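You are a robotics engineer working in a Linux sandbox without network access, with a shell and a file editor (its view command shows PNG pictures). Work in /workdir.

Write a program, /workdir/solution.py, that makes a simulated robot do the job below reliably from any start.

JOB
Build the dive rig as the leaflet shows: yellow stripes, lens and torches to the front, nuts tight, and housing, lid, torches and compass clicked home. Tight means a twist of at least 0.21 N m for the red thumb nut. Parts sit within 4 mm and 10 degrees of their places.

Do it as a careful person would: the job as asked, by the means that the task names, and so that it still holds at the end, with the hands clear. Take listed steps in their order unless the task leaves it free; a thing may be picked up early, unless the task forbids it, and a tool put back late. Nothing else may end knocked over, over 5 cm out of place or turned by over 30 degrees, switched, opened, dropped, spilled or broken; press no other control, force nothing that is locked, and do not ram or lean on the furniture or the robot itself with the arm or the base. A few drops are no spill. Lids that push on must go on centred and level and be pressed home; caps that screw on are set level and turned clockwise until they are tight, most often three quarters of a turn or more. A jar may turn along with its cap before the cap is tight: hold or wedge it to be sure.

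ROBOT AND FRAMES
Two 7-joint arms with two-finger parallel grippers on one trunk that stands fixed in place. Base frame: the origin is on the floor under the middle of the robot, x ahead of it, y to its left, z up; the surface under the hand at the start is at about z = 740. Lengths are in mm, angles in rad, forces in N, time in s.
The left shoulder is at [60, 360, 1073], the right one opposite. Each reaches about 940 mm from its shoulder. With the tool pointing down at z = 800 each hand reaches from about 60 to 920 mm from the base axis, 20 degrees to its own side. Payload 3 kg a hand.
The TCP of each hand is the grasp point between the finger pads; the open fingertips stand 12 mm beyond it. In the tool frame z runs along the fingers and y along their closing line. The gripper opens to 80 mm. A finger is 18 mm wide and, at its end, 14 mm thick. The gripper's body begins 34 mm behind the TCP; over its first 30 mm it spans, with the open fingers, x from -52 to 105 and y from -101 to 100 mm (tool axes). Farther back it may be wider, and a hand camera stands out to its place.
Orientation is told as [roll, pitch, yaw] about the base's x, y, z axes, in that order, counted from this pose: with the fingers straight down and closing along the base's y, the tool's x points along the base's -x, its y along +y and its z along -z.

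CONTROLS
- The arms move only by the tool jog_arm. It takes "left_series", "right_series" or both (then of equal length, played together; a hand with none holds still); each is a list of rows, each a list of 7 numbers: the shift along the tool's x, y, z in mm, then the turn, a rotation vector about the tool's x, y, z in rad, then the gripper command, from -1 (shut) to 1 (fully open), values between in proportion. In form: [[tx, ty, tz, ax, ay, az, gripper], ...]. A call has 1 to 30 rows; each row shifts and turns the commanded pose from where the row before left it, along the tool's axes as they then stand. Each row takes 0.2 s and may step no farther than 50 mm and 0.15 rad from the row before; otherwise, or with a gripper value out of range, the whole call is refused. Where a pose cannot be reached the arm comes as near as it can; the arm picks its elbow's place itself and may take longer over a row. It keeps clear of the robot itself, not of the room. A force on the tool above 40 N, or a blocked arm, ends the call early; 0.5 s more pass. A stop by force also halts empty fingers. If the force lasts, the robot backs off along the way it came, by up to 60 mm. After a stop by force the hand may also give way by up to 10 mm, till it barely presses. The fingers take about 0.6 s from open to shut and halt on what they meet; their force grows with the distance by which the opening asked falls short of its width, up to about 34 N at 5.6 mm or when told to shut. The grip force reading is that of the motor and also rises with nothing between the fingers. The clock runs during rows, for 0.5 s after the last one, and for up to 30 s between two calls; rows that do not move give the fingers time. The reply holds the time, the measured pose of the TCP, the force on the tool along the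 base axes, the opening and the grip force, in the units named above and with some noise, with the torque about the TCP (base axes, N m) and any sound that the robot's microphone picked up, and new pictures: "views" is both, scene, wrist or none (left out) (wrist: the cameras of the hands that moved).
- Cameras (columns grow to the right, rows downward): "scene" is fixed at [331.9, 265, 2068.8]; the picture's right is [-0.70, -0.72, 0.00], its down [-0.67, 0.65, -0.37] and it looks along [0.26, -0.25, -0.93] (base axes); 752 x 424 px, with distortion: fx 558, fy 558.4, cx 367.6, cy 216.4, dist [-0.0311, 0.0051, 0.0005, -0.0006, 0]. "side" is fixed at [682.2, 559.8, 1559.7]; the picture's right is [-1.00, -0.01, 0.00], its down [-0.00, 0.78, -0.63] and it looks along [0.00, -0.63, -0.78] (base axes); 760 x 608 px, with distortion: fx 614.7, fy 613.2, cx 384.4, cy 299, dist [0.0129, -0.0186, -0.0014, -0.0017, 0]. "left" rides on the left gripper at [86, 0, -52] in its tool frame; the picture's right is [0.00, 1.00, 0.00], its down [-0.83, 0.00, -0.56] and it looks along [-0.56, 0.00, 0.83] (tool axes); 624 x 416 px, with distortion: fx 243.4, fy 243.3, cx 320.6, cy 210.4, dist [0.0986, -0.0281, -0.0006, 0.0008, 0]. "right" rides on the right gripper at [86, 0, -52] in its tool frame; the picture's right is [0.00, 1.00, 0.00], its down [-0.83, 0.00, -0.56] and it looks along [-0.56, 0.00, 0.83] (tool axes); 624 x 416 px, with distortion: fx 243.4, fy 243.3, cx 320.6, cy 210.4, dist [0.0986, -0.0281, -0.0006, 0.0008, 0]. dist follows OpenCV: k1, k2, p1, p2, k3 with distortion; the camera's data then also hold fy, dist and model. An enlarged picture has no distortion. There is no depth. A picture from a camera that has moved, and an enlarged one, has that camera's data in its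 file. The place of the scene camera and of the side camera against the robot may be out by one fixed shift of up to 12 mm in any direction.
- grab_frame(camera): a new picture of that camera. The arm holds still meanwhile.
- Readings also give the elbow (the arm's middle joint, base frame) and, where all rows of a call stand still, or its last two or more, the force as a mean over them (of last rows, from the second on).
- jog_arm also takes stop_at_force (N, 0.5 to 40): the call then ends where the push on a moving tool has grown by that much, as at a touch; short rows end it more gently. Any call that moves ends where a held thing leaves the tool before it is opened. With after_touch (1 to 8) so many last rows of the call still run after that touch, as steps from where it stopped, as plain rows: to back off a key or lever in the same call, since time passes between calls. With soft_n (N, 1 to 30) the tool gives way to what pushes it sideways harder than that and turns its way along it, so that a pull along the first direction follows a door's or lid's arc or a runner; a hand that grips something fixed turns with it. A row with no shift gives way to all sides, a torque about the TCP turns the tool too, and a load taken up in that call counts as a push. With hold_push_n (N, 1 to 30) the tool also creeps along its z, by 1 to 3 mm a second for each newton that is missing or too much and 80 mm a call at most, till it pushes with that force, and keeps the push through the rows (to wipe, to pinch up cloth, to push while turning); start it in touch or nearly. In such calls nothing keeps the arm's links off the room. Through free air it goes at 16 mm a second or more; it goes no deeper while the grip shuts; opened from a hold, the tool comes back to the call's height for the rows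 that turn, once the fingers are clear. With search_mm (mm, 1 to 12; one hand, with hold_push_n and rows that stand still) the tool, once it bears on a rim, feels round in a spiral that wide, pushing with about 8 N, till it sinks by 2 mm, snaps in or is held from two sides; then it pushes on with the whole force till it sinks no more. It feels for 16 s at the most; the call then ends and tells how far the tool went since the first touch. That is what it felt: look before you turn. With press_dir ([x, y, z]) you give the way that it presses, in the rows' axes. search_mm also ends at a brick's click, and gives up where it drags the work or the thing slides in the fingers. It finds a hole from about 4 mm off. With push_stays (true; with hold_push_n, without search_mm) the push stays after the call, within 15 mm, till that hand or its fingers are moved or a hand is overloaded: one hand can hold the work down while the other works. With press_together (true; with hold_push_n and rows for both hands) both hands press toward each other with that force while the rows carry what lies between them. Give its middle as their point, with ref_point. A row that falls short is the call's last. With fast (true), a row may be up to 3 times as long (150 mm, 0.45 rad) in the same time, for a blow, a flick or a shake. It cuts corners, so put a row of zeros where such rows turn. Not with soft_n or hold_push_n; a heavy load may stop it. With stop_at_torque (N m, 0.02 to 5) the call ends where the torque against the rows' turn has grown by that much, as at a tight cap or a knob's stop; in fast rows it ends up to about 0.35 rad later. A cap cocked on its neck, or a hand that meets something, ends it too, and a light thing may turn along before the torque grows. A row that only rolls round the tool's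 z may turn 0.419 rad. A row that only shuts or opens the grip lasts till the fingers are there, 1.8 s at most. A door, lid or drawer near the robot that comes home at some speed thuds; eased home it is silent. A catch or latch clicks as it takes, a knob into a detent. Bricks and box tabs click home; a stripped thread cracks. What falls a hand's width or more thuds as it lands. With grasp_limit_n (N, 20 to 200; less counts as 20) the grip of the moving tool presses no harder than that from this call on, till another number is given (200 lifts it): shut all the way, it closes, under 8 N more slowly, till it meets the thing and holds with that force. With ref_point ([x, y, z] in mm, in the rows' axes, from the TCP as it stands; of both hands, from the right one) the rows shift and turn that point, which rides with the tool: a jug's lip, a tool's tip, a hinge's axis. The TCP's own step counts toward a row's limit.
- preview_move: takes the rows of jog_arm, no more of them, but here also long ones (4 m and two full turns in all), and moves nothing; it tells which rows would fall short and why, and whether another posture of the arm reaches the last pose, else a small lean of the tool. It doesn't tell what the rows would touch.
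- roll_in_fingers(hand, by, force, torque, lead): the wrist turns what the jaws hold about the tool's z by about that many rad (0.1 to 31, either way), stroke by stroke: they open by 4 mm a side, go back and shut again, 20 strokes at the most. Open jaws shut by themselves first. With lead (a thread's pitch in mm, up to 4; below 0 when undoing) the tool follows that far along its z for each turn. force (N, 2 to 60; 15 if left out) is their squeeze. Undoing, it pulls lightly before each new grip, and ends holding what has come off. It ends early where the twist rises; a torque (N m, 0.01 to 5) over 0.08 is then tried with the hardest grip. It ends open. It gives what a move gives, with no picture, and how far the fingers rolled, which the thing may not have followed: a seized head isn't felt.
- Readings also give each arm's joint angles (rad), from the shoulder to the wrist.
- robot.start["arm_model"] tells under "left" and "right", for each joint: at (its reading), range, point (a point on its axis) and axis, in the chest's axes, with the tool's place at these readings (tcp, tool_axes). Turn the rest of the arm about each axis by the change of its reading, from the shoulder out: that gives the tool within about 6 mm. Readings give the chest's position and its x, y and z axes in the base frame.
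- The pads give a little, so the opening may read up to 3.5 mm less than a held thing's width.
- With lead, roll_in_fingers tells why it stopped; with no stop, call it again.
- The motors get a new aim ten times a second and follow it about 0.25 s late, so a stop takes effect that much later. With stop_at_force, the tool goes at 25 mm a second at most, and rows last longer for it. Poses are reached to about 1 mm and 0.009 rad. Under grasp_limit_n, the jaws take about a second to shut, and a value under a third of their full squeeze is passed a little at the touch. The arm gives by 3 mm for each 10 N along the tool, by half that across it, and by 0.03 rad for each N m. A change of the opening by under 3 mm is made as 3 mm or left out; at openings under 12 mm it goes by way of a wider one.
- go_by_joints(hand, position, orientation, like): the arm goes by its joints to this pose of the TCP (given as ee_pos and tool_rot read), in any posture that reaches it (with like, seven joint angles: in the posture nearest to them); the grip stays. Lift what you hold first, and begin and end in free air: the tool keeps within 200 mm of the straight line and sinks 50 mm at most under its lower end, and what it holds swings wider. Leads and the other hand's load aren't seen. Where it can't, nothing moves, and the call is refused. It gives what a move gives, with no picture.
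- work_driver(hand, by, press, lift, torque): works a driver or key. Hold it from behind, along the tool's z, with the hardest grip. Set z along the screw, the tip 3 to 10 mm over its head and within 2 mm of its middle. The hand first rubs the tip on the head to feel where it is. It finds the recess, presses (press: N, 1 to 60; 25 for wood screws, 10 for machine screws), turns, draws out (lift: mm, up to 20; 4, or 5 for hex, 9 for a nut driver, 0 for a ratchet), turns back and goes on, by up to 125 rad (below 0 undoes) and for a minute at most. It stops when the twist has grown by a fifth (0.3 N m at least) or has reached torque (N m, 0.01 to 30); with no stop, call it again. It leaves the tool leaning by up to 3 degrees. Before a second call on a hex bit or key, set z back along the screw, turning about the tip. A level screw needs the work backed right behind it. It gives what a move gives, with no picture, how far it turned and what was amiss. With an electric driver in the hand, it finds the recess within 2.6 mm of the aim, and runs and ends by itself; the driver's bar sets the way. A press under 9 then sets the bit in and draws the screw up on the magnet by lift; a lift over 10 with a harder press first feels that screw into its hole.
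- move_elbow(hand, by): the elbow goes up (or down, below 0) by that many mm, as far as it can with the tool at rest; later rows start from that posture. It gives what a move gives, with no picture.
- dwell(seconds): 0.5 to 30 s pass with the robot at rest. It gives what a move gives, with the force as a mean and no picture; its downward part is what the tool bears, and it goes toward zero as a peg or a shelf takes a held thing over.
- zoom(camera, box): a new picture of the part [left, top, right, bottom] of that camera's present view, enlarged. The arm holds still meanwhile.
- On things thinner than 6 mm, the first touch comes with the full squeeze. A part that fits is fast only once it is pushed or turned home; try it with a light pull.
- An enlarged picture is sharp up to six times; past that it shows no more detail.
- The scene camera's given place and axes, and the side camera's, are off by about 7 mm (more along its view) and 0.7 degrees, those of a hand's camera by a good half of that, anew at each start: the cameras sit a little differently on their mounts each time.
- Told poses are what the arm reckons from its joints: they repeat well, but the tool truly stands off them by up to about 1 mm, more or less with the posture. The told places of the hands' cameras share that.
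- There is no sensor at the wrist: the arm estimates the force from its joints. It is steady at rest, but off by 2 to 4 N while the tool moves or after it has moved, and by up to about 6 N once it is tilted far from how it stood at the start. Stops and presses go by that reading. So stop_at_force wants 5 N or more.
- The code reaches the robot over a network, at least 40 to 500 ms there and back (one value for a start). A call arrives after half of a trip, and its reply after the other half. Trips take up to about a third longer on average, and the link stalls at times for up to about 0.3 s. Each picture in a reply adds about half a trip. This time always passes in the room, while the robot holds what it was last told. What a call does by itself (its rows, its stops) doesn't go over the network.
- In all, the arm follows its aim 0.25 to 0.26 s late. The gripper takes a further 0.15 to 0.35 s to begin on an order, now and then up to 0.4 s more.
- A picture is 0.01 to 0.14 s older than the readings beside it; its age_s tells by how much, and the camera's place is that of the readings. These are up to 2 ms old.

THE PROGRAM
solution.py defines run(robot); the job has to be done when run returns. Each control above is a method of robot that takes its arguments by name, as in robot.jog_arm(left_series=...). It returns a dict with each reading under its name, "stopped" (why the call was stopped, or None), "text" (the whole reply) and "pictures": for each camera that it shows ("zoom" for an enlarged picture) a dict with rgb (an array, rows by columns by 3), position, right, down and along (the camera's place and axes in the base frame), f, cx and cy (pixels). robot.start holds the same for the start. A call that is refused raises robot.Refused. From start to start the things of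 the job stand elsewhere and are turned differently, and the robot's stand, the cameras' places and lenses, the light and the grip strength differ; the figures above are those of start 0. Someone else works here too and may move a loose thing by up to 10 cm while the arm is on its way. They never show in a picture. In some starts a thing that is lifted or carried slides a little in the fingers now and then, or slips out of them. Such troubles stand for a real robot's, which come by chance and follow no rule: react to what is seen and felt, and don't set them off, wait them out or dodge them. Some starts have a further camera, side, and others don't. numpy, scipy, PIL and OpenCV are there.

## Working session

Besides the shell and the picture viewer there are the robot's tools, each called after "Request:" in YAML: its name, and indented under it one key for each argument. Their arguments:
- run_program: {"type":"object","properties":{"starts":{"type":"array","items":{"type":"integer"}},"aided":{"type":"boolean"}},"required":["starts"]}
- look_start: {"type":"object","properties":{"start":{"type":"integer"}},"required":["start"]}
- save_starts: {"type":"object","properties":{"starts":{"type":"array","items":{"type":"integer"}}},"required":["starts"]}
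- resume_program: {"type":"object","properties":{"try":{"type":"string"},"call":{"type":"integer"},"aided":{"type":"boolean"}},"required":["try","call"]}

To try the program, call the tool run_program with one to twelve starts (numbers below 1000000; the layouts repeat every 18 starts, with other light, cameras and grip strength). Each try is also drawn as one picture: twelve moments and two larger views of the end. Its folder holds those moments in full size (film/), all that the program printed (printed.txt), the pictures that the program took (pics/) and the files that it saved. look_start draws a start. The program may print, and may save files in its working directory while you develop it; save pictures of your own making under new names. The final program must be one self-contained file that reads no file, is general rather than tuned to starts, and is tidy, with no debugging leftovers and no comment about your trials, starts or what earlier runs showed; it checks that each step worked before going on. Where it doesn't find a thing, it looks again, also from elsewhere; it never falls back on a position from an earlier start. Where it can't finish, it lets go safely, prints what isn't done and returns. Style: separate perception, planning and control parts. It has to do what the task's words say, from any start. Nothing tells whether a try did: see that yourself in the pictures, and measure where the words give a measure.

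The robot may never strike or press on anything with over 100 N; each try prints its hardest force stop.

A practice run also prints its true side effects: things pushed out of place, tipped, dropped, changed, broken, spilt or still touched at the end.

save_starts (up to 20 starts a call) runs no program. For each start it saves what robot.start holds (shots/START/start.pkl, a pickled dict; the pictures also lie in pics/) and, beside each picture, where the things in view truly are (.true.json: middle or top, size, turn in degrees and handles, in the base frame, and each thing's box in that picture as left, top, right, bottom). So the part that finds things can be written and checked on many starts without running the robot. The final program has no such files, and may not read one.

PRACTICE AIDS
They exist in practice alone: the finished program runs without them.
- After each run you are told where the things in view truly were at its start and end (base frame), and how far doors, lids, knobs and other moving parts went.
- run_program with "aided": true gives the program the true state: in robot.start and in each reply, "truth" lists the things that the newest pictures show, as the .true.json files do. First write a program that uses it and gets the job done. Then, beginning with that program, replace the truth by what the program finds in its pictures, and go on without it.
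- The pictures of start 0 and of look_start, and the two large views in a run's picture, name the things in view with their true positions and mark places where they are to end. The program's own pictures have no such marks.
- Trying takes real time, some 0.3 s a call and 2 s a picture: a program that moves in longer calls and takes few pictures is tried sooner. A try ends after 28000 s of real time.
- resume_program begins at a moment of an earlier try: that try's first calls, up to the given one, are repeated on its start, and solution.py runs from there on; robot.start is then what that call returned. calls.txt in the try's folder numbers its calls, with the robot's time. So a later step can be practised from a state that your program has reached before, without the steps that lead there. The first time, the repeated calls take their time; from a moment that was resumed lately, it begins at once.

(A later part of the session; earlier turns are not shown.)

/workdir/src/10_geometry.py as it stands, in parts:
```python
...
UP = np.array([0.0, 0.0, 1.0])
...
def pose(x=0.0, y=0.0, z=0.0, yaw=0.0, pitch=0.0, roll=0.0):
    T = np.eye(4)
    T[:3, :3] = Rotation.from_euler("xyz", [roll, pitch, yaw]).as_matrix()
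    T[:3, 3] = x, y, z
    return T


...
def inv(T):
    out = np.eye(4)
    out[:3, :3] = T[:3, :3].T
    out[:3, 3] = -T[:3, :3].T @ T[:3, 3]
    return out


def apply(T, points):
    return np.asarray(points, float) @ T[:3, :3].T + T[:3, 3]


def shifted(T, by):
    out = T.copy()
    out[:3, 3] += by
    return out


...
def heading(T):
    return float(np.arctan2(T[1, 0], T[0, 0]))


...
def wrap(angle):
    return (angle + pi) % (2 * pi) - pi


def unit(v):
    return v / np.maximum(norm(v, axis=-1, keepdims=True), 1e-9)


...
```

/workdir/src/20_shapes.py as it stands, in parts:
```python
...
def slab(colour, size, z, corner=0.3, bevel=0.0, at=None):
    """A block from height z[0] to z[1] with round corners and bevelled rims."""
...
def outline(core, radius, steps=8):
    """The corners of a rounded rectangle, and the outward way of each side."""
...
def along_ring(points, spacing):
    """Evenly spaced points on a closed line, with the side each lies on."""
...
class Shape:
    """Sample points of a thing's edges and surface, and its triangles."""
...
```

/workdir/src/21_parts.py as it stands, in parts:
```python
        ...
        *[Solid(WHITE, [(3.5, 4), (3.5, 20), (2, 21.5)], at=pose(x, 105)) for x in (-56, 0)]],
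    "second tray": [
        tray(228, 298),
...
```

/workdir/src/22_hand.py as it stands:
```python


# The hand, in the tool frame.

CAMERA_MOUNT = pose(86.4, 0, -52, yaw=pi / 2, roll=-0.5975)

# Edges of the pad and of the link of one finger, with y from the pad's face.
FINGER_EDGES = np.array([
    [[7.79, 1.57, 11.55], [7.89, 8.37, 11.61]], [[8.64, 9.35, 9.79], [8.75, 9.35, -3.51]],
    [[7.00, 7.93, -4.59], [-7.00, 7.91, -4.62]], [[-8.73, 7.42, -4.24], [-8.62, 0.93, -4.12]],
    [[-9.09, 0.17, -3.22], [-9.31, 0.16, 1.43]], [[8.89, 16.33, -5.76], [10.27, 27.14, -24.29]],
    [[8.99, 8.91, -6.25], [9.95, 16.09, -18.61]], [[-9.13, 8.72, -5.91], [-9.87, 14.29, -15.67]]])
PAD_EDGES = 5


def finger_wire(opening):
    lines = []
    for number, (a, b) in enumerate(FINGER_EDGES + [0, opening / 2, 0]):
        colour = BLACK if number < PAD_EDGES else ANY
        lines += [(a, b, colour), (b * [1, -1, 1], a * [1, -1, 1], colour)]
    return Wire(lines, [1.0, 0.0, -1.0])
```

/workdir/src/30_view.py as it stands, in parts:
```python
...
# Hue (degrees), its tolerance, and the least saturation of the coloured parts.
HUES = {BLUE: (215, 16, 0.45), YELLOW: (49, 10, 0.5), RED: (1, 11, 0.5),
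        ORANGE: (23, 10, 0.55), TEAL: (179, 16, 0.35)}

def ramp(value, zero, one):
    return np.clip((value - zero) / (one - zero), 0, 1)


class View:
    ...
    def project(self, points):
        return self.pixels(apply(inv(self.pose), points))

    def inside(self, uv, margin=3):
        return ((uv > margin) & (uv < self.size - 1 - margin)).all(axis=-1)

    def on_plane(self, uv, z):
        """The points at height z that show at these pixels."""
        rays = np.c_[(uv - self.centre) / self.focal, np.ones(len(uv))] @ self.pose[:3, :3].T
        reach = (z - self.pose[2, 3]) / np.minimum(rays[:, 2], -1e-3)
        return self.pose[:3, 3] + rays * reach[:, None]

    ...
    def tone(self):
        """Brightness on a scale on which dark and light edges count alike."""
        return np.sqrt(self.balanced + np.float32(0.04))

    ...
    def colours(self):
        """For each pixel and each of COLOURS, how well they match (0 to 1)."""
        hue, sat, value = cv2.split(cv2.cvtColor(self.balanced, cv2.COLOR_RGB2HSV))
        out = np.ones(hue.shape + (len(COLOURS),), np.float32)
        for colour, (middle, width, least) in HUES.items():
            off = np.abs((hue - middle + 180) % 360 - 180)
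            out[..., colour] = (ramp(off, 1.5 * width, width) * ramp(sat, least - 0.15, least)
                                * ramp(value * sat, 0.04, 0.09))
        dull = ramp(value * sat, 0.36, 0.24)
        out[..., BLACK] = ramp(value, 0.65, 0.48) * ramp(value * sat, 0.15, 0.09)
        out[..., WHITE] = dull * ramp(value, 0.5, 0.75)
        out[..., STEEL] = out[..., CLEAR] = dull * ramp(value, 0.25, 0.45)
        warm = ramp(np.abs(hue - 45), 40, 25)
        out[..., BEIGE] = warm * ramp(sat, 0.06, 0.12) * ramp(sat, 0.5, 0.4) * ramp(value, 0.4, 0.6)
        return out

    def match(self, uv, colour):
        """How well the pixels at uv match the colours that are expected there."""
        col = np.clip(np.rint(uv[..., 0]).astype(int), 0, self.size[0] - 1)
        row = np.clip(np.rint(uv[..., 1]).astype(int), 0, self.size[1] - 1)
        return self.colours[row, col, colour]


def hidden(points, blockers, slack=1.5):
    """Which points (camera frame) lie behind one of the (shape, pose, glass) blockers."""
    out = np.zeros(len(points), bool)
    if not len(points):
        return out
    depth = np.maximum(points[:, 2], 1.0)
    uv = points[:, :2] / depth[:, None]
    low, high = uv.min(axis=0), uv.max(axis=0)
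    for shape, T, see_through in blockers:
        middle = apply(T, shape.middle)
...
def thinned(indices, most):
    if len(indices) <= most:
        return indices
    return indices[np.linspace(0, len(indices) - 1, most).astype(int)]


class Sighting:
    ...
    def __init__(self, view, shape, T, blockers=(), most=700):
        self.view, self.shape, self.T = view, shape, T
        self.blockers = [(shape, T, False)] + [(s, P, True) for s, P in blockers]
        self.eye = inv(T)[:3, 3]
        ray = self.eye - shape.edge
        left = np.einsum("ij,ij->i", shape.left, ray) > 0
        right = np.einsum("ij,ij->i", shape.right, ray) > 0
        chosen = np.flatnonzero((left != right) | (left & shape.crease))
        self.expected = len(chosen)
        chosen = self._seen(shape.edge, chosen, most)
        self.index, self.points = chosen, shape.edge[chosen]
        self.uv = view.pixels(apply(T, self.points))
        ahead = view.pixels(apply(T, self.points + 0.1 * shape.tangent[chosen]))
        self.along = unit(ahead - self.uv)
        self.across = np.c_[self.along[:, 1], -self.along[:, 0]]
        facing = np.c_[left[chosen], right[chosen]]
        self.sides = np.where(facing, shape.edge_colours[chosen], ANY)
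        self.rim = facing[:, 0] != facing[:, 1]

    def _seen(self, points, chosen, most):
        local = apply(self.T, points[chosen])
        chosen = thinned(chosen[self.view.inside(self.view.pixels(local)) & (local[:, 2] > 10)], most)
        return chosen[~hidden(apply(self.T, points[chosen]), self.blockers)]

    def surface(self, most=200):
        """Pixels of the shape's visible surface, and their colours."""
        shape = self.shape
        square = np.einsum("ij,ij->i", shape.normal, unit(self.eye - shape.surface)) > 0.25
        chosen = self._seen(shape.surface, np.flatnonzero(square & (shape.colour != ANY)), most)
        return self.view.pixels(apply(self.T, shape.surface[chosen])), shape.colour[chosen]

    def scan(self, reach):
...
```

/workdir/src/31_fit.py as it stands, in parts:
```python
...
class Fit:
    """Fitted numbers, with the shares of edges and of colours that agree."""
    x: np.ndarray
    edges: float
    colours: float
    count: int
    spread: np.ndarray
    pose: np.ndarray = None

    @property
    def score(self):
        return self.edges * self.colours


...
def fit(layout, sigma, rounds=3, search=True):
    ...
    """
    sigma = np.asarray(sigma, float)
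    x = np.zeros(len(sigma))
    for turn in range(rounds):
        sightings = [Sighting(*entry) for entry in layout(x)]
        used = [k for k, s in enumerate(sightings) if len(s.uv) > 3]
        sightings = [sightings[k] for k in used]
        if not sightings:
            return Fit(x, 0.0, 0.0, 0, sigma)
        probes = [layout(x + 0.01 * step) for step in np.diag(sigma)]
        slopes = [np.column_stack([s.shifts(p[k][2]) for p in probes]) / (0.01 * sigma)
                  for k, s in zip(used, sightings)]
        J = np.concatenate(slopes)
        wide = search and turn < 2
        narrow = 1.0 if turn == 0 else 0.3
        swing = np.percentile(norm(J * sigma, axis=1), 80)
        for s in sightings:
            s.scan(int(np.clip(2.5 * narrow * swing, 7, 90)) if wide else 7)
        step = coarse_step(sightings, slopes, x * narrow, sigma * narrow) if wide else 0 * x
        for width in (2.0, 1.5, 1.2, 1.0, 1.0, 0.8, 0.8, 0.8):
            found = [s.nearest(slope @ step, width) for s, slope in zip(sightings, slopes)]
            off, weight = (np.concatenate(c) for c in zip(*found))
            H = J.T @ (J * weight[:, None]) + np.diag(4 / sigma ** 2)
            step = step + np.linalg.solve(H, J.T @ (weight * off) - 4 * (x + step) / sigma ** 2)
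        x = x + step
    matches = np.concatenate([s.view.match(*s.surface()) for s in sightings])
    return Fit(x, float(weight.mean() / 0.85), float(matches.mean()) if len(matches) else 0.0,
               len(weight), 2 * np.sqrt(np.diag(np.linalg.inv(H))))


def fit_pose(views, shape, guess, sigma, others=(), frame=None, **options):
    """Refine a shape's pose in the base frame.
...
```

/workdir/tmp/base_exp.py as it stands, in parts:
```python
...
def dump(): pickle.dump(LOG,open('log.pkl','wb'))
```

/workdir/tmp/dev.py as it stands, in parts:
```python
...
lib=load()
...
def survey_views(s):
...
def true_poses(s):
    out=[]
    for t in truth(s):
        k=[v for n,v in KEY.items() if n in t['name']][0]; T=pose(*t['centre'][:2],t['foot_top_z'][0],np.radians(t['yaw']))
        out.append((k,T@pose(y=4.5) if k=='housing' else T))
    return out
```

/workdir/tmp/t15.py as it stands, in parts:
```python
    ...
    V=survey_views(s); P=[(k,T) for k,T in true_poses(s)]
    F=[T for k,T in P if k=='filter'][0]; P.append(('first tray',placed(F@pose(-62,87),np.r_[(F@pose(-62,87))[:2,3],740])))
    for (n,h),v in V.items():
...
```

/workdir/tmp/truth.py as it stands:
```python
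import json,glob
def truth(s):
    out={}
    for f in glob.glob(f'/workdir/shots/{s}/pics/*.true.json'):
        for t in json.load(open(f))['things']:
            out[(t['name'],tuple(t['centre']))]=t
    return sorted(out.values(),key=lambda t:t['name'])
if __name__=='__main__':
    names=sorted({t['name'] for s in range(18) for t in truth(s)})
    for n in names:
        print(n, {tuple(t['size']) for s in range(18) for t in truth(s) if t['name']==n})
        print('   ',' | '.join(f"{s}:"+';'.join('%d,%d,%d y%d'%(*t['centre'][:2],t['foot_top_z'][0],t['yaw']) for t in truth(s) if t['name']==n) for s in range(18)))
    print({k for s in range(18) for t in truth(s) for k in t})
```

```bash
cd /workdir; python - <<'EOF'
s=open('src/30_view.py').read()
s=s.replace("""HUES = {BLUE: (215, 16, 0.45), YELLOW: (49, 10, 0.5), RED: (1, 11, 0.5),
        ORANGE: (23, 10, 0.55), TEAL: (179, 16, 0.35)}""","""HUES = {BLUE: (217, 13, 0.42), YELLOW: (46, 9, 0.42), RED: (1, 8, 0.42),
        ORANGE: (21, 7, 0.45), TEAL: (185, 13, 0.32)}""")
s=s.replace("""        warm = ramp(np.abs(hue - 45), 40, 25)
        out[..., BEIGE] = warm * ramp(sat, 0.06, 0.12) * ramp(sat, 0.5, 0.4) * ramp(value, 0.4, 0.6)""","""        warm = ramp(np.abs(hue - 42), 25, 15)
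        out[..., BEIGE] = warm * ramp(sat, 0.06, 0.1) * ramp(sat, 0.4, 0.3) * ramp(value, 0.3, 0.5)""")
s=s.replace("""        return self.colours[row, col, colour]
""","""        return self.colours[row, col, colour]

    def covered(self, things, margin=2):
        \"\"\"A mask of the pixels that the hand or these (shape, pose) pairs cover.\"\"\"
        mask = np.zeros(self.rgb.shape[:2], np.uint8)
        for shape, T in list(things) + self.blockers:
            faces = apply(inv(self.pose) @ T, shape.triangles[shape.opaque])
            corners = self.pixels(faces[faces[..., 2].min(axis=1) > 5])
            for face in np.rint(corners[self.inside(corners, -150).any(axis=1)]).astype(np.int32):
                cv2.fillConvexPoly(mask, face, 1)
        return cv2.dilate(mask, np.ones((2 * margin + 1,) * 2, np.uint8)) > 0
""")
s=s.replace("""        self.expected = len(chosen)
        chosen = self._seen(shape.edge, chosen, most)
""","""        chosen = thinned(chosen, 3 * most)
        self.in_picture = float(view.inside(view.pixels(apply(T, shape.edge[chosen]))).mean())
        chosen = self._seen(shape.edge, chosen, most)
""")
s=s.replace('''    def surface(self, most=200):
        """Pixels of the shape's visible surface, and their colours."""
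        shape = self.shape
        square = np.einsum("ij,ij->i", shape.normal, unit(self.eye - shape.surface)) > 0.25
        chosen = self._seen(shape.surface, np.flatnonzero(square & (shape.colour != ANY)), most)
        return self.view.pixels(apply(self.T, shape.surface[chosen])), shape.colour[chosen]
''','''    def colour_matches(self):
        """For each colour that should show: how well it does, and at how many points."""
        shape, out = self.shape, []
        square = np.einsum("ij,ij->i", shape.normal, unit(self.eye - shape.surface)) > 0.25
        groups = [thinned(np.flatnonzero(square & (shape.colour == colour)), 120)
                  for colour in np.unique(shape.colour)]
        if groups:
            chosen = self._seen(shape.surface, np.concatenate(groups), 1000)
            colours = shape.colour[chosen]
            match = self.view.match(self.view.pixels(apply(self.T, shape.surface[chosen])), colours)
            out = [(match[colours == c].mean(), (colours == c).sum()) for c in np.unique(colours)]
        return np.array(out).reshape(-1, 2)
''')
open('src/30_view.py','w').write(s)
s=open('src/31_fit.py').read()
s=s.replace("""    matches = np.concatenate([s.view.match(*s.surface()) for s in sightings])
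    return Fit(x, float(weight.mean() / 0.85), float(matches.mean()) if len(matches) else 0.0,
               len(weight), 2 * np.sqrt(np.diag(np.linalg.inv(H))))""","""    match, count = np.concatenate([s.colour_matches() for s in sightings]).T
    count = np.minimum(count, 15)
    return Fit(x, float(weight.mean() / 0.85), float(match @ count / max(count.sum(), 1)), len(weight),
               max(s.in_picture for s in sightings), 2 * np.sqrt(np.diag(np.linalg.inv(H))))""")
s=s.replace("return Fit(x, 0.0, 0.0, 0, sigma)","return Fit(x, 0.0, 0.0, 0, 0.0, sigma)").replace("    count: int\n","    count: int\n    in_picture: float\n")
open('src/31_fit.py','w').write(s)
EOF
cat >> src/22_hand.py <<'EOF'


def finger_solids(opening):
    """Pad, link and carrier of both fingers."""
    solids = []
    for side in (pose(), pose(yaw=pi)):
        face = side @ pose(y=opening / 2)
        solids += [slab(ANY, (18.4, 14.6), (-4.8, 12), at=face @ pose(y=7.1)),
                   slab(ANY, (19, 8), (-26, 1), at=face @ pose(y=11.7, z=-3.5, roll=0.535)),
                   slab(ANY, (20, 16), (-36, -21), at=face @ pose(y=23))]
    return solids


@lru_cache(maxsize=None)
def finger_shape(opening):
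    return Shape(finger_solids(opening), spacing=20)
EOF
cat > src/23_kinds.py <<'EOF'


@dataclass(eq=False)
class Kind:
    """A kind of thing: how many there are, and what it is known by.

    turns is the number of headings at which it looks the same (0: it is round);
    foot is its height over the tray's floor where a holder carries it.
    """
    name: str
    count: int
    key: int
    turns: int = 1
    foot: float = 0.0

    @cached_property
    def shape(self):
        return Shape(SOLIDS[self.name], 2.0 if self.count else 4.0)


KINDS = {kind.name: kind for kind in (
    Kind("first tray", 0, BEIGE), Kind("second tray", 0, BEIGE), Kind("leaflet", 0, WHITE),
    Kind("base", 1, BLUE), Kind("bar", 1, BLUE, foot=7), Kind("float", 2, YELLOW, 0),
    Kind("nut", 2, RED, 0), Kind("lid", 1, TEAL, 2), Kind("filter", 1, ORANGE, 2, foot=2),
    Kind("torch", 2, RED, foot=4), Kind("camera", 1, RED), Kind("grip", 2, BLACK, 0),
    Kind("compass", 1, BLACK), Kind("housing", 1, BLACK), Kind("weight", 2, STEEL, 0))}
EOF
cat > src/32_find.py <<'EOF'


# ----------------------------------------------------------------------------
# Perception: finding things
# ----------------------------------------------------------------------------

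class Template:
    """The coloured surface of a shape in one resting pose, for trying many places at once."""

    def __init__(self, shape, rest, key):
        points, normals = apply(rest, shape.surface), shape.normal @ rest[:3, :3].T
        upper = normals[:, 2] > -0.3
        colours = [c for c in np.unique(shape.colour[upper]) if c not in (ANY, CLEAR, STEEL)]
        groups = [thinned(np.flatnonzero(upper & (shape.colour == c)), 90 if c == key else 30)
                  for c in colours]
        chosen = np.concatenate(groups)
        self.points, self.normals, self.colour = points[chosen], normals[chosen], shape.colour[chosen]
        self.groups = (self.colour[:, None] == np.array(colours)).astype(float)
        self.say = np.where(np.array(colours) == key, 2.0, 1.0)
        self.anchors = self.points[self.colour == key]
        self.radius = norm(self.points[:, :2], axis=1).max()

    @staticmethod
    def turned(points, yaw):
        c, s = np.cos(yaw)[:, None], np.sin(yaw)[:, None]
        x, y, z = points[..., 0], points[..., 1], points[..., 2]
        return np.stack([c * x - s * y, s * x + c * y, z + 0 * c], axis=-1)

    def scores(self, view, places, z):
        """How well the picture's colours agree with each (x, y, yaw)."""
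        points = self.turned(self.points, places[:, 2]) + (places * [1, 1, 0] + z * UP)[:, None]
        toward = unit(view.pose[:3, 3] - points)
        seen = np.maximum((self.turned(self.normals, places[:, 2]) * toward).sum(axis=-1), 0)
        uv = view.project(points)
        match = np.where(view.inside(uv, 0), view.match(uv, self.colour), 0.5)
        shown = seen @ self.groups
        say = self.say * np.minimum(shown / self.groups.sum(axis=0) * 6, 1)
        return ((seen * match) @ self.groups / (shown + 1e-9) * say).sum(axis=1) / (say.sum(axis=1) + 1e-9)

    def best_place(self, view, pixels, z, yaws):
        """The place, with a yaw in the given range, that best explains a patch of key colour."""
        rng = np.random.default_rng(0)
        anchors = self.anchors[rng.integers(len(self.anchors), size=900)]
        yaw = rng.uniform(*yaws, size=len(anchors))
        spots = view.on_plane(pixels[rng.integers(len(pixels), size=len(yaw))], z + anchors[:, 2])
        places = np.c_[(spots - self.turned(anchors[:, None], yaw)[:, 0])[:, :2], yaw]
        for step in np.geomspace(self.radius / 5, 0.8, 6):
            places = places[np.argsort(-self.scores(view, places, z))[:20]]
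            spread = step * np.array([1, 1, min(1.5 / self.radius, np.ptp(yaws))])
            places = np.r_[places, np.repeat(places, 12, axis=0) + spread * rng.standard_normal((240, 3))]
        scores = self.scores(view, places, z)
        return places[scores.argmax()], scores.max()


def patches(view, colour, taken, least):
    """The pixels of each patch of a colour that is not yet accounted for."""
    mask = ((view.colours[..., colour] > 0.5) & ~taken).astype(np.uint8)
    joined = cv2.morphologyEx(mask, cv2.MORPH_CLOSE, np.ones((5, 5), np.uint8))
    count, labels, stats, _ = cv2.connectedComponentsWithStats(joined)
    for label in range(1, count):
        if stats[label, cv2.CC_STAT_AREA] >= least:
            yield np.argwhere((labels == label) & (mask > 0))[:, ::-1].astype(float)


def ring_centres(view, radii, z, taken, most=4):
    """The likeliest middles of concentric circles that lie level at height z."""
    corners = view.on_plane(view.size * np.array([[0, 0], [0, 1], [1, 0], [1, 1]]), z)[:, :2]
    low = np.maximum(corners.min(axis=0), view.pose[:2, 3] - 400)
    high = np.minimum(corners.max(axis=0), view.pose[:2, 3] + 500)
    grid = np.stack(np.meshgrid(*map(np.arange, low, high), [z], indexing="ij"), axis=-1)[:, :, 0]
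    uv = view.project(grid).astype(np.float32)
    level = cv2.remap(view.tone.mean(axis=2), uv[..., 0], uv[..., 1], cv2.INTER_LINEAR)
    free = cv2.remap((~taken).astype(np.float32), uv[..., 0], uv[..., 1], cv2.INTER_NEAREST)
    gx, gy = np.gradient(cv2.GaussianBlur(level, (0, 0), 0.8))
    ways = (gx + 1j * gy) ** 2 / (gx ** 2 + gy ** 2 + 0.006 ** 2) * free * view.inside(uv)
    reach = int(max(radii)) + 3
    offset = np.add.outer(np.arange(-reach, reach + 1), 1j * np.arange(-reach, reach + 1))
    kernel = sum(np.exp(-0.5 * (np.abs(offset) - r) ** 2) / r ** 0.5 for r in radii)
    kernel = kernel / kernel.sum() * np.exp(2j * np.angle(offset))
    votes = cv2.filter2D(ways.real, -1, kernel.real) + cv2.filter2D(ways.imag, -1, kernel.imag)
    for _ in range(most):
        i, j = np.unravel_index(votes.argmax(), votes.shape)
        if votes[i, j] < 0.2:
            return
        yield grid[i, j]
        votes[max(i - 15, 0):i + 15, max(j - 15, 0):j + 15] = 0
EOF
sed -i 's/        reach = (z - self.pose\[2, 3\])/        reach = (z - self.pose[2, 3])/' src/30_view.py
cat > src/33_scene.py <<'EOF'


@dataclass(eq=False)
class Thing:
    kind: Kind
    pose: np.ndarray
    mounted: bool = False

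    @property
    def body(self):
        return self.kind.shape, self.pose

    @property
    def middle(self):
        return apply(self.pose, self.kind.shape.middle)


class Scene:
    """What is known of the things on the table."""

    def __init__(self):
        self.fixtures = []
        self.things = []

    def named(self, name, mounted=False):
        return [t for t in self.things if t.kind.name == name and t.mounted == mounted]

    def missing(self, kind):
        return kind.count - sum(t.kind is kind for t in self.things)

    def bodies(self, but=()):
        return [t.body for t in self.things if t not in but]

    def in_tray(self, point):
        for fixture in self.fixtures[:2]:
            if (np.abs(apply(inv(fixture.pose), point)[:2]) < fixture.kind.shape.high[:2]).all():
                return True
        return False

    def in_reach(self, point):
        """Whether a point is on the table in front of the leaflet."""
        sheet = self.fixtures[2]
        x, y, _ = apply(inv(sheet.pose), point)
        return y < (-8 if abs(x) < sheet.kind.shape.high[0] else 120) and point[0] > 250

    def find_fixtures(self, views):
        """Find the two trays, which face the robot, and the leaflet behind them."""
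        kind = KINDS["second tray"]
        template = Template(kind.shape, pose(), BEIGE)
        found = []
        for view in views:
            for pixels in patches(view, BEIGE, view.covered([]), 4000):
                (x, y, yaw), _ = template.best_place(view, pixels, TABLE, (-pi / 2 - 0.1, -pi / 2 + 0.1))
                kind = KINDS["first tray" if y > 0 else "second tray"]
                result = fit_pose([view], kind.shape, pose(x, y, TABLE, yaw), [5, 5, 0.5, 0, 0, 0.03])
                found.append((result.score * result.in_picture, kind, result.pose))
        trays = []
        for name in ("first tray", "second tray"):
            score, kind, T = max((f for f in found if f[1].name == name), key=lambda f: f[0],
                                 default=(0, None, None))
            TRACE(name, score)
            if score < 0.25:
                return False
            trays.append(Thing(kind, T))
        x, y, _ = (trays[0].pose[:3, 3] + trays[1].pose[:3, 3]) / 2
        sheet = Thing(KINDS["leaflet"], pose(x + 180, y - 54, TABLE, -pi / 2))
        result = fit_pose(views, *sheet.body, [3, 5, 0, 0, 0, 0.01])
        TRACE("leaflet", result.edges, result.x.round(2))
        if result.edges > 0.5:
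            sheet.pose = result.pose
        self.fixtures = trays + [sheet]
        return True

    def guesses(self, view, kind, taken):
        """Poses at which a thing of this kind may stand, going by one picture."""
        if kind.key == STEEL:
            for x, y, _ in ring_centres(view, (22.5, 5.7), TABLE + 13.5, taken):
                yield pose(x, y, TABLE)
            return
        template = Template(kind.shape, pose(), kind.key)
        z = TABLE + TRAY_FLOOR + kind.foot
        for pixels in patches(view, kind.key, taken, 12):
            spots = view.on_plane(pixels, z + template.anchors[:, 2].mean())
            size = norm(spots - spots.mean(axis=0), axis=1).max()
            wanted = norm(template.anchors - template.anchors.mean(axis=0), axis=1).max()
            if not 0.3 * wanted < size < 2 * wanted + 45 or not self.in_reach(spots.mean(axis=0)):
                continue
            yaws = (0, 2 * pi / kind.turns if kind.turns else 0)
            (x, y, yaw), score = template.best_place(view, pixels, z, yaws)
            if score > 0.5:
                yield pose(x, y, z, yaw)
                if kind.key == BLUE:
                    yield pose(x, y, z, yaw + pi)

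    def settled(self, view, kind, guess):
        """A guess, set down on what carries it and fitted to the picture."""
        floor = TABLE + (TRAY_FLOOR if self.in_tray(guess[:3, 3]) else 0) + kind.foot
        middle = apply(guess, kind.shape.middle)
        ray = middle - view.pose[:3, 3]
        guess = shifted(guess, ray * (floor - guess[2, 3]) / ray[2])
        yaw = 2.5 / kind.shape.radius if kind.turns else 0
        sigma = [2.5, 2.5, 4, 0.12, 0.03, yaw] if kind.name == "bar" else [2, 2, 0.7, 0, 0, yaw]
        return fit_pose([view], kind.shape, guess, sigma, self.bodies(),
                        frame=guess @ pose(*kind.shape.middle))

    def overlaps(self, kind, T):
        """Whether a thing at this pose would be where another one is known to be."""
        middle = apply(T, kind.shape.middle)
        return any(cKDTree(apply(t.pose, t.kind.shape.surface)).query(middle)[0] < 10
                   or norm(t.middle - middle) < 18 for t in self.things)

    def find(self, views, kinds):
        """Add the things of these kinds that the pictures show and that are not yet known."""
        for kind in kinds:
            if not self.missing(kind):
                continue
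            fits = [self.settled(view, kind, guess) for view in views
                    for guess in self.guesses(view, kind, view.covered(self.bodies()))]
            for result in sorted(fits, key=lambda f: -f.score * f.in_picture):
                good = (result.score > 0.4 and result.in_picture > 0.5 and result.count > 20
                        and self.in_reach(result.pose[:3, 3]))
                TRACE(kind.name, result, self.overlaps(kind, result.pose))
                if good and self.missing(kind) and not self.overlaps(kind, result.pose):
                    self.things.append(Thing(kind, result.pose))
EOF
cat >> tmp/dev.py <<'EOF'
def with_fingers(V):
    for v in V.values(): v.blockers=[(finger_shape(80),v.tool)]
    return V
EOF
cat > tmp/t16.py <<'EOF'
from dev import *
import time
for s in map(int,sys.argv[1:]):
    V=with_fingers(survey_views(s)); views=[v for (n,h),v in V.items() if n[:4]=='zoom']; log=[]
    lib.TRACE=lambda *a:log.append(a)
    sc=Scene(); t0=time.time(); ok=sc.find_fixtures(views); t1=time.time()
    print(s,ok,[(a[0][:3],round(a[1],2),*a[2:]) for a in log],'%.1fs'%(t1-t0)); log.clear()
    if not ok: continue
    sc.find(views,[k for k in KINDS.values() if k.count]); P=true_poses(s); o=''
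    for k in KINDS.values():
        if not k.count: continue
        def err(T):
            c=[(norm(T[:3,3]-U[:3,3]),abs(wrap((heading(T)-heading(U))*k.turns))/max(k.turns,1)) for n,U in P if n==k.name]
            return min(c) if c else (0,0)
        good=lambda T:err(T)[0]<(9 if k.name=='bar' else 5) and err(T)[1]<.1
        found=[t for t in sc.named(k.name)]; fs=[a[1] for a in log if a[0]==k.name]
        o+=' %s:%s'%(k.name[:4],','.join('%.2f%s'%([f.score for f in fs if f.pose is t.pose][0],'' if good(t.pose) else '!BAD') for t in found)+' MISS'*sc.missing(k))
        bad=[a[1].score for a in log if a[0]==k.name and (not good(a[1].pose) or k.name=='compass') and not a[2] and a[1].in_picture>.5 and not any(a[1].pose is t.pose for t in found)]
        if bad and max(bad)>.25: o+='(%.2f)'%max(bad)
    print('  ',o,'%.1fs'%(time.time()-t1))
    pickle.dump(([(t.kind.name,t.pose) for t in sc.fixtures],[(t.kind.name,t.pose) for t in sc.things]),open(f'/workdir/tmp/scene{s}.pkl','wb'))
EOF
cd tmp; export OMP_NUM_THREADS=1; (python t16.py 0 1 2 4 8 9 > a.txt 2>&1 &  python t16.py 11 12 14 16 17 > b.txt 2>&1; wait); cat a.txt b.txt | cut -c1-300
```

```text
0 False [('fir', 0.31), ('sec', 0.24)] 0.8s
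1 True [('fir', 0.41), ('sec', 0.25), ('lea', 0.13, array([ 5.91, -3.2 ,  0.02]))] 0.6s
    base:0.60 bar:0.73 floa:0.86,0.84 nut:0.82,0.78 lid:0.66(0.26) filt:0.70 torc:0.66,0.63 came: MISS grip:0.97,0.97 comp:0.60 hous:0.74(0.32) weig:0.89,0.80(0.36) 10.8s
2 False [('fir', 0.58), ('sec', 0.06)] 0.5s
4 False [('fir', 0.49), ('sec', 0.14)] 0.5s
8 False [('fir', 0.41), ('sec', 0.16)] 0.6s
9 False [('fir', 0.4), ('sec', 0.17)] 0.5s
11 True [('fir', 0.58), ('sec', 0.32), ('lea', 0.0, array([0., 0., 0.]))] 0.8s
    base:0.57 bar:0.44 floa:0.88,0.85 nut:0.88,0.85 lid:0.69(0.30) filt:0.71 torc:0.64,0.61 came: MISS grip:0.90,1.00 comp:0.61 hous:0.72 weig:0.84,0.81(0.39) 10.2s
12 True [('fir', 0.35), ('sec', 0.27), ('lea', 0.0, array([0., 0., 0.]))] 0.8s
    base:0.61 bar:0.60 floa:0.87,0.86 nut:0.83,0.81 lid:0.71(0.28) filt:0.76(0.34) torc:0.70,0.60 came:0.71 grip:0.97 MISS comp: MISS(0.39) hous:0.71(0.29) weig:0.90,0.89(0.39) 11.3s
14 False [('fir', 0.36), ('sec', 0.2)] 0.6s
16 False [('fir', 0.36), ('sec', 0.1)] 0.5s
17 False [('fir', 0.48), ('sec', 0.22)] 0.8s
```

```bash
cd /workdir; cat > tmp/t14.py <<'EOF'
from dev import *
ims=[]
for s in (2,4,8,16):
    V=survey_views(s)
    for key in (('wide0','left'),('wide1','right'),('wide0','right')):
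        v=V[key]; m=v.colours[...,BEIGE]; im=v.rgb[:,:,::-1].copy(); im[...,1]=np.where(m>.5,255,im[...,1]); ims.append(im[::-1,::-1][60:350,90:540])
sheet(ims,'tmp/m1.png',3)
EOF
python tmp/t14.py
```

```text
(no output)
```

View /workdir/tmp/m1.png

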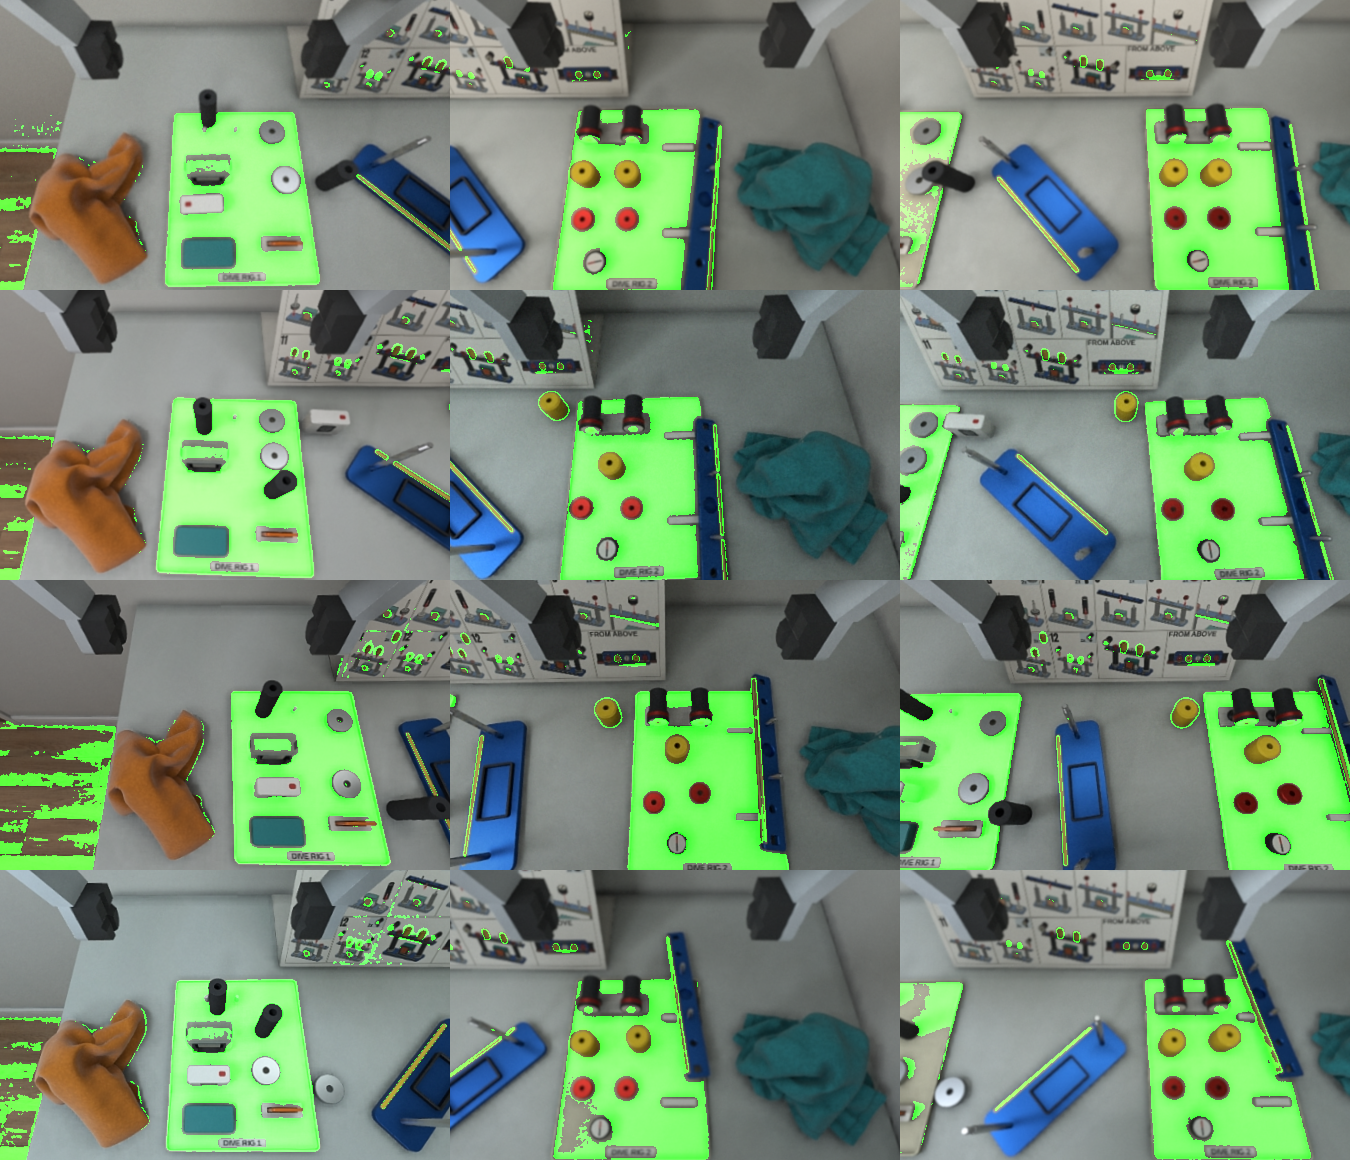

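```bash
cd /workdir; python - <<'EOF'
s=open('src/32_find.py').read()
s=s.replace('''    def best_place(self, view, pixels, z, yaws):''','''    def best_place(self, view, pixels, z, yaws):''')
s=s.replace('''def patches(view''','''class TrayTemplate(Template):
    """A tray is known by being beige just inside its rim and not just outside."""

    def __init__(self, shape):
        super().__init__(shape, pose(), BEIGE)
        rings = [along_ring(outline(shape.high[:2] - 20, 20 + gap)[0], 20)[0] for gap in (-12, -4, 4, 12)]
        self.inner, self.outer = (np.c_[np.r_[a, b], np.full(len(a) + len(b), 6.0)]
                                  for a, b in (rings[:2], rings[2:]))

    def scores(self, view, places, z):
        shares = []
        for ring in (self.inner, self.outer):
            uv = view.project(self.turned(ring, places[:, 2]) + (places * [1, 1, 0] + z * UP)[:, None])
            shares.append(np.where(view.inside(uv, 0), view.match(uv, BEIGE), 0.3).mean(axis=1))
        return shares[0] - 0.7 * shares[1]


def patches(view''')
open('src/32_find.py','w').write(s)
s=open('src/33_scene.py').read()
a=s.index('        kind = KINDS["second tray"]\n'); b=s.index('        x, y, _ = (trays[0].pose')
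s=s[:a]+'''        trays = []
        for kind, side in ((KINDS["first tray"], 1), (KINDS["second tray"], -1)):
            template = TrayTemplate(kind.shape)
            found = [(*template.best_place(view, pixels, TABLE, (-pi / 2 - 0.1, -pi / 2 + 0.1)), view)
                     for view in views for pixels in patches(view, BEIGE, view.covered([]), 3000)
                     if side * view.on_plane(pixels, TABLE)[:, 1].mean() > 0]
            (x, y, yaw), score, view = max(found, key=lambda f: f[1], default=((0, 0, 0), 0, None))
            if score < 0.35:
                return False
            result = fit_pose([view], kind.shape, pose(x, y, TABLE, yaw), [1, 1, 0, 0, 0, 0.006])
            TRACE(kind.name, score, result.x.round(1), result.pose[:2, 3].round(), round(np.degrees(heading(result.pose))))
            trays.append(Thing(kind, result.pose))
'''+s[b:]
open('src/33_scene.py','w').write(s)
s=open('tmp/t16.py').read()
s=s.replace("ok=sc.find_fixtures(views)","ok=sc.find_fixtures([v for (n,h),v in V.items() if n[:4]=='wide'])")
open('tmp/t16.py','w').write(s)
EOF
cd tmp; export OMP_NUM_THREADS=1; (python t16.py 0 1 2 4 8 9 > a.txt 2>&1 &  python t16.py 11 12 14 16 17 > b.txt 2>&1; wait); cat a.txt b.txt | sed 's/array//g; s/np.float64//g; s/  */ /g' | cut -c1-300
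```

```text
0 True [('fir', np.float32(0.86), ([0.6, 0.5, 0. ]), ([723., 238.]), -90), ('sec', np.float32(0.82), ([ 0.4, -0.5, -0. ]), ([ 721., -336.]), -90), ('lea', 0.56, ([ 0.38, 3.75, -0.01]))] 0.8s
 base:0.64 bar:0.69 floa:0.89,0.85 nut:0.90,0.87 lid:0.77 filt:0.70(0.32) torc:0.69,0.66 came: MISS grip:0.99,1.01(0.97) comp:0.62 hous:0.72(0.47) weig:0.89,0.84(0.40) 13.0s
1 True [('fir', np.float32(0.91), ([-0.8, 0.6, 0. ]), ([724., 292.]), -92), ('sec', np.float32(0.8), ([-0.5, -1.2, -0. ]), ([ 721., -287.]), -90), ('lea', 0.47, ([ -2.73, -10.16, 0. ]))] 0.6s
 base:0.60 bar:0.73 floa:0.86,0.84 nut:0.82,0.78 lid:0.66(0.26) filt:0.70 torc:0.65,0.62 came:0.80 grip:0.97,0.97 comp:0.60 hous:0.74(0.27) weig:0.89,0.80(0.36) 15.0s
2 True [('fir', np.float32(0.93), ([ 0.7, 0.1, -0. ]), ([670., 287.]), -90), ('sec', np.float32(0.63), ([-1.9, -3.2, 0. ]), ([ 672., -279.]), -90), ('lea', 0.94, ([ 1.45, -3.41, 0. ]))] 0.6s
 base:0.48 bar: MISS(0.40) floa:0.85,0.83 nut:0.81,0.77 lid:0.73(0.31) filt:0.82 torc:0.59,0.58 came: MISS grip:0.98,0.93 comp:0.63 hous:0.71(0.28) weig:0.89,0.89(0.38) 9.6s
4 True [('fir', np.float32(0.91), ([-0.8, 1.1, 0. ]), ([672., 293.]), -92), ('sec', np.float32(0.61), ([ 0.3, -0.6, 0. ]), ([ 670., -289.]), -88), ('lea', 0.57, ([-1.16, 0.7 , -0.01]))] 0.6s
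 base: MISS bar: MISS(0.37) floa:0.88,0.84 nut:0.83,0.79 lid:0.79(0.37) filt:0.86 torc:0.62,0.62 came: MISS(0.26) grip:1.00,0.97 comp:0.76(0.27) hous:0.75 weig:0.90,0.85(0.41) 11.6s
8 True [('fir', np.float32(0.92), ([-0.3, -2.8, -0. ]), ([672., 182.]), -90), ('sec', np.float32(0.74), ([-0.3, 1.4, -0. ]), ([ 671., -383.]), -90), ('lea', 0.57, ([-2.64, 5.99, 0.01]))] 0.7s
 base:0.57 bar:0.57!BAD floa:0.86,0.84 nut:0.86,0.73 lid:0.80 filt:0.90(0.31) torc:0.67,0.64 came: MISS(0.29) grip:0.98,0.98 comp:0.83 hous:0.70(0.31) weig:0.91,0.89(0.41) 14.0s
9 True [('fir', np.float32(0.89), ([ 1., -1., -0.]), ([672., 286.]), -90), ('sec', np.float32(0.84), ([ 0.9, -0.7, -0. ]), ([ 672., -286.]), -90), ('lea', 0.58, ([-2.31, -7.85, 0. ]))] 0.6s
 base:0.56 bar:0.69 floa:0.91,0.90 nut:0.87,0.83 lid:0.72(0.35) filt:0.73 torc:0.68,0.67 came: MISS grip:0.96,0.96 comp:0.81 hous:0.68(0.31) weig:0.86,0.87(0.46) 12.3s
11 True [('fir', np.float32(0.92), ([0.4, 1. , 0. ]), ([772., 236.]), -90), ('sec', np.float32(0.65), ([ 0.7, -2.3, 0. ]), ([ 772., -338.]), -90), ('lea', 0.7, ([2.92, 6.44, 0.02]))] 0.9s
 base:0.57 bar:0.44 floa:0.88,0.85 nut:0.88,0.85 lid:0.69(0.30) filt:0.71 torc:0.64,0.61 came: MISS grip:0.90,1.00 comp:0.61 hous:0.72 weig:0.84,0.81(0.39) 10.2s
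12 True [('fir', np.float32(0.86), ([ 0.5, -1.8, 0. ]), ([723., 391.]), -90), ('sec', np.float32(0.8), ([-0.6, 1.6, 0. ]), ([ 721., -184.]), -90), ('lea', 0.54, ([ -3.43, -11.2 , 0. ]))] 0.6s
 base:0.61 bar:0.60 floa:0.87,0.86 nut:0.83,0.81 lid:0.73(0.28) filt:0.77(0.34) torc:0.70,0.60 came:0.71 grip:0.97 MISS comp:0.46 hous:0.71(0.25) weig:0.90,0.89 11.3s
14 True [('fir', np.float32(0.89), ([ 0.2, 2.4, -0. ]), ([672., 236.]), -90), ('sec', np.float32(0.78), ([-0.8, 1.3, 0. ]), ([ 673., -335.]), -88), ('lea', 0.59, ([-2.9 , -7.86, 0. ]))] 0.6s
 base:0.54 bar:0.45!BAD floa:0.89,0.83 nut:0.85,0.85 lid:0.75(0.29) filt:0.73 torc:0.67,0.64 came: MISS grip:0.99,0.97 comp:0.78 hous:0.74(0.39) weig:0.89,0.86(0.41) 13.1s
16 True [('fir', np.float32(0.92), ([-1.1, -0.1, -0. ]), ([672., 286.]), -90), ('sec', np.float32(0.66), ([0.5, 0.2, 0. ]), ([ 670., -285.]), -90), ('lea', 0.58, ([-1.62, 8.21, -0.01]))] 0.5s
 base: MISS bar:0.61 floa:0.83,0.82 nut:0.80,0.77 lid:0.87(0.35) filt:0.86 torc:0.55,0.53 came: MISS(0.29) grip:1.00,0.99 comp:0.72 hous:0.80(0.30) weig:0.89,0.88(0.42) 13.0s
17 True [('fir', np.float32(0.9), ([-0.2, -2. , 0. ]), ([672., 183.]), -90), ('sec', np.float32(0.79), ([-1.2, 1. , 0. ]), ([ 672., -385.]), -90), ('lea', 0.57, ([ 4.54, -3.54, 0.02]))] 0.7s
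 base:0.60 bar: MISS(0.39) floa:0.86,0.83 nut:0.83,0.73 lid:0.72(0.25) filt:0.78(0.35) torc:0.64,0.62 came: MISS grip:0.97,0.95 comp:0.79 hous:0.69 weig:0.83,0.82(0.40) 14.1s
```

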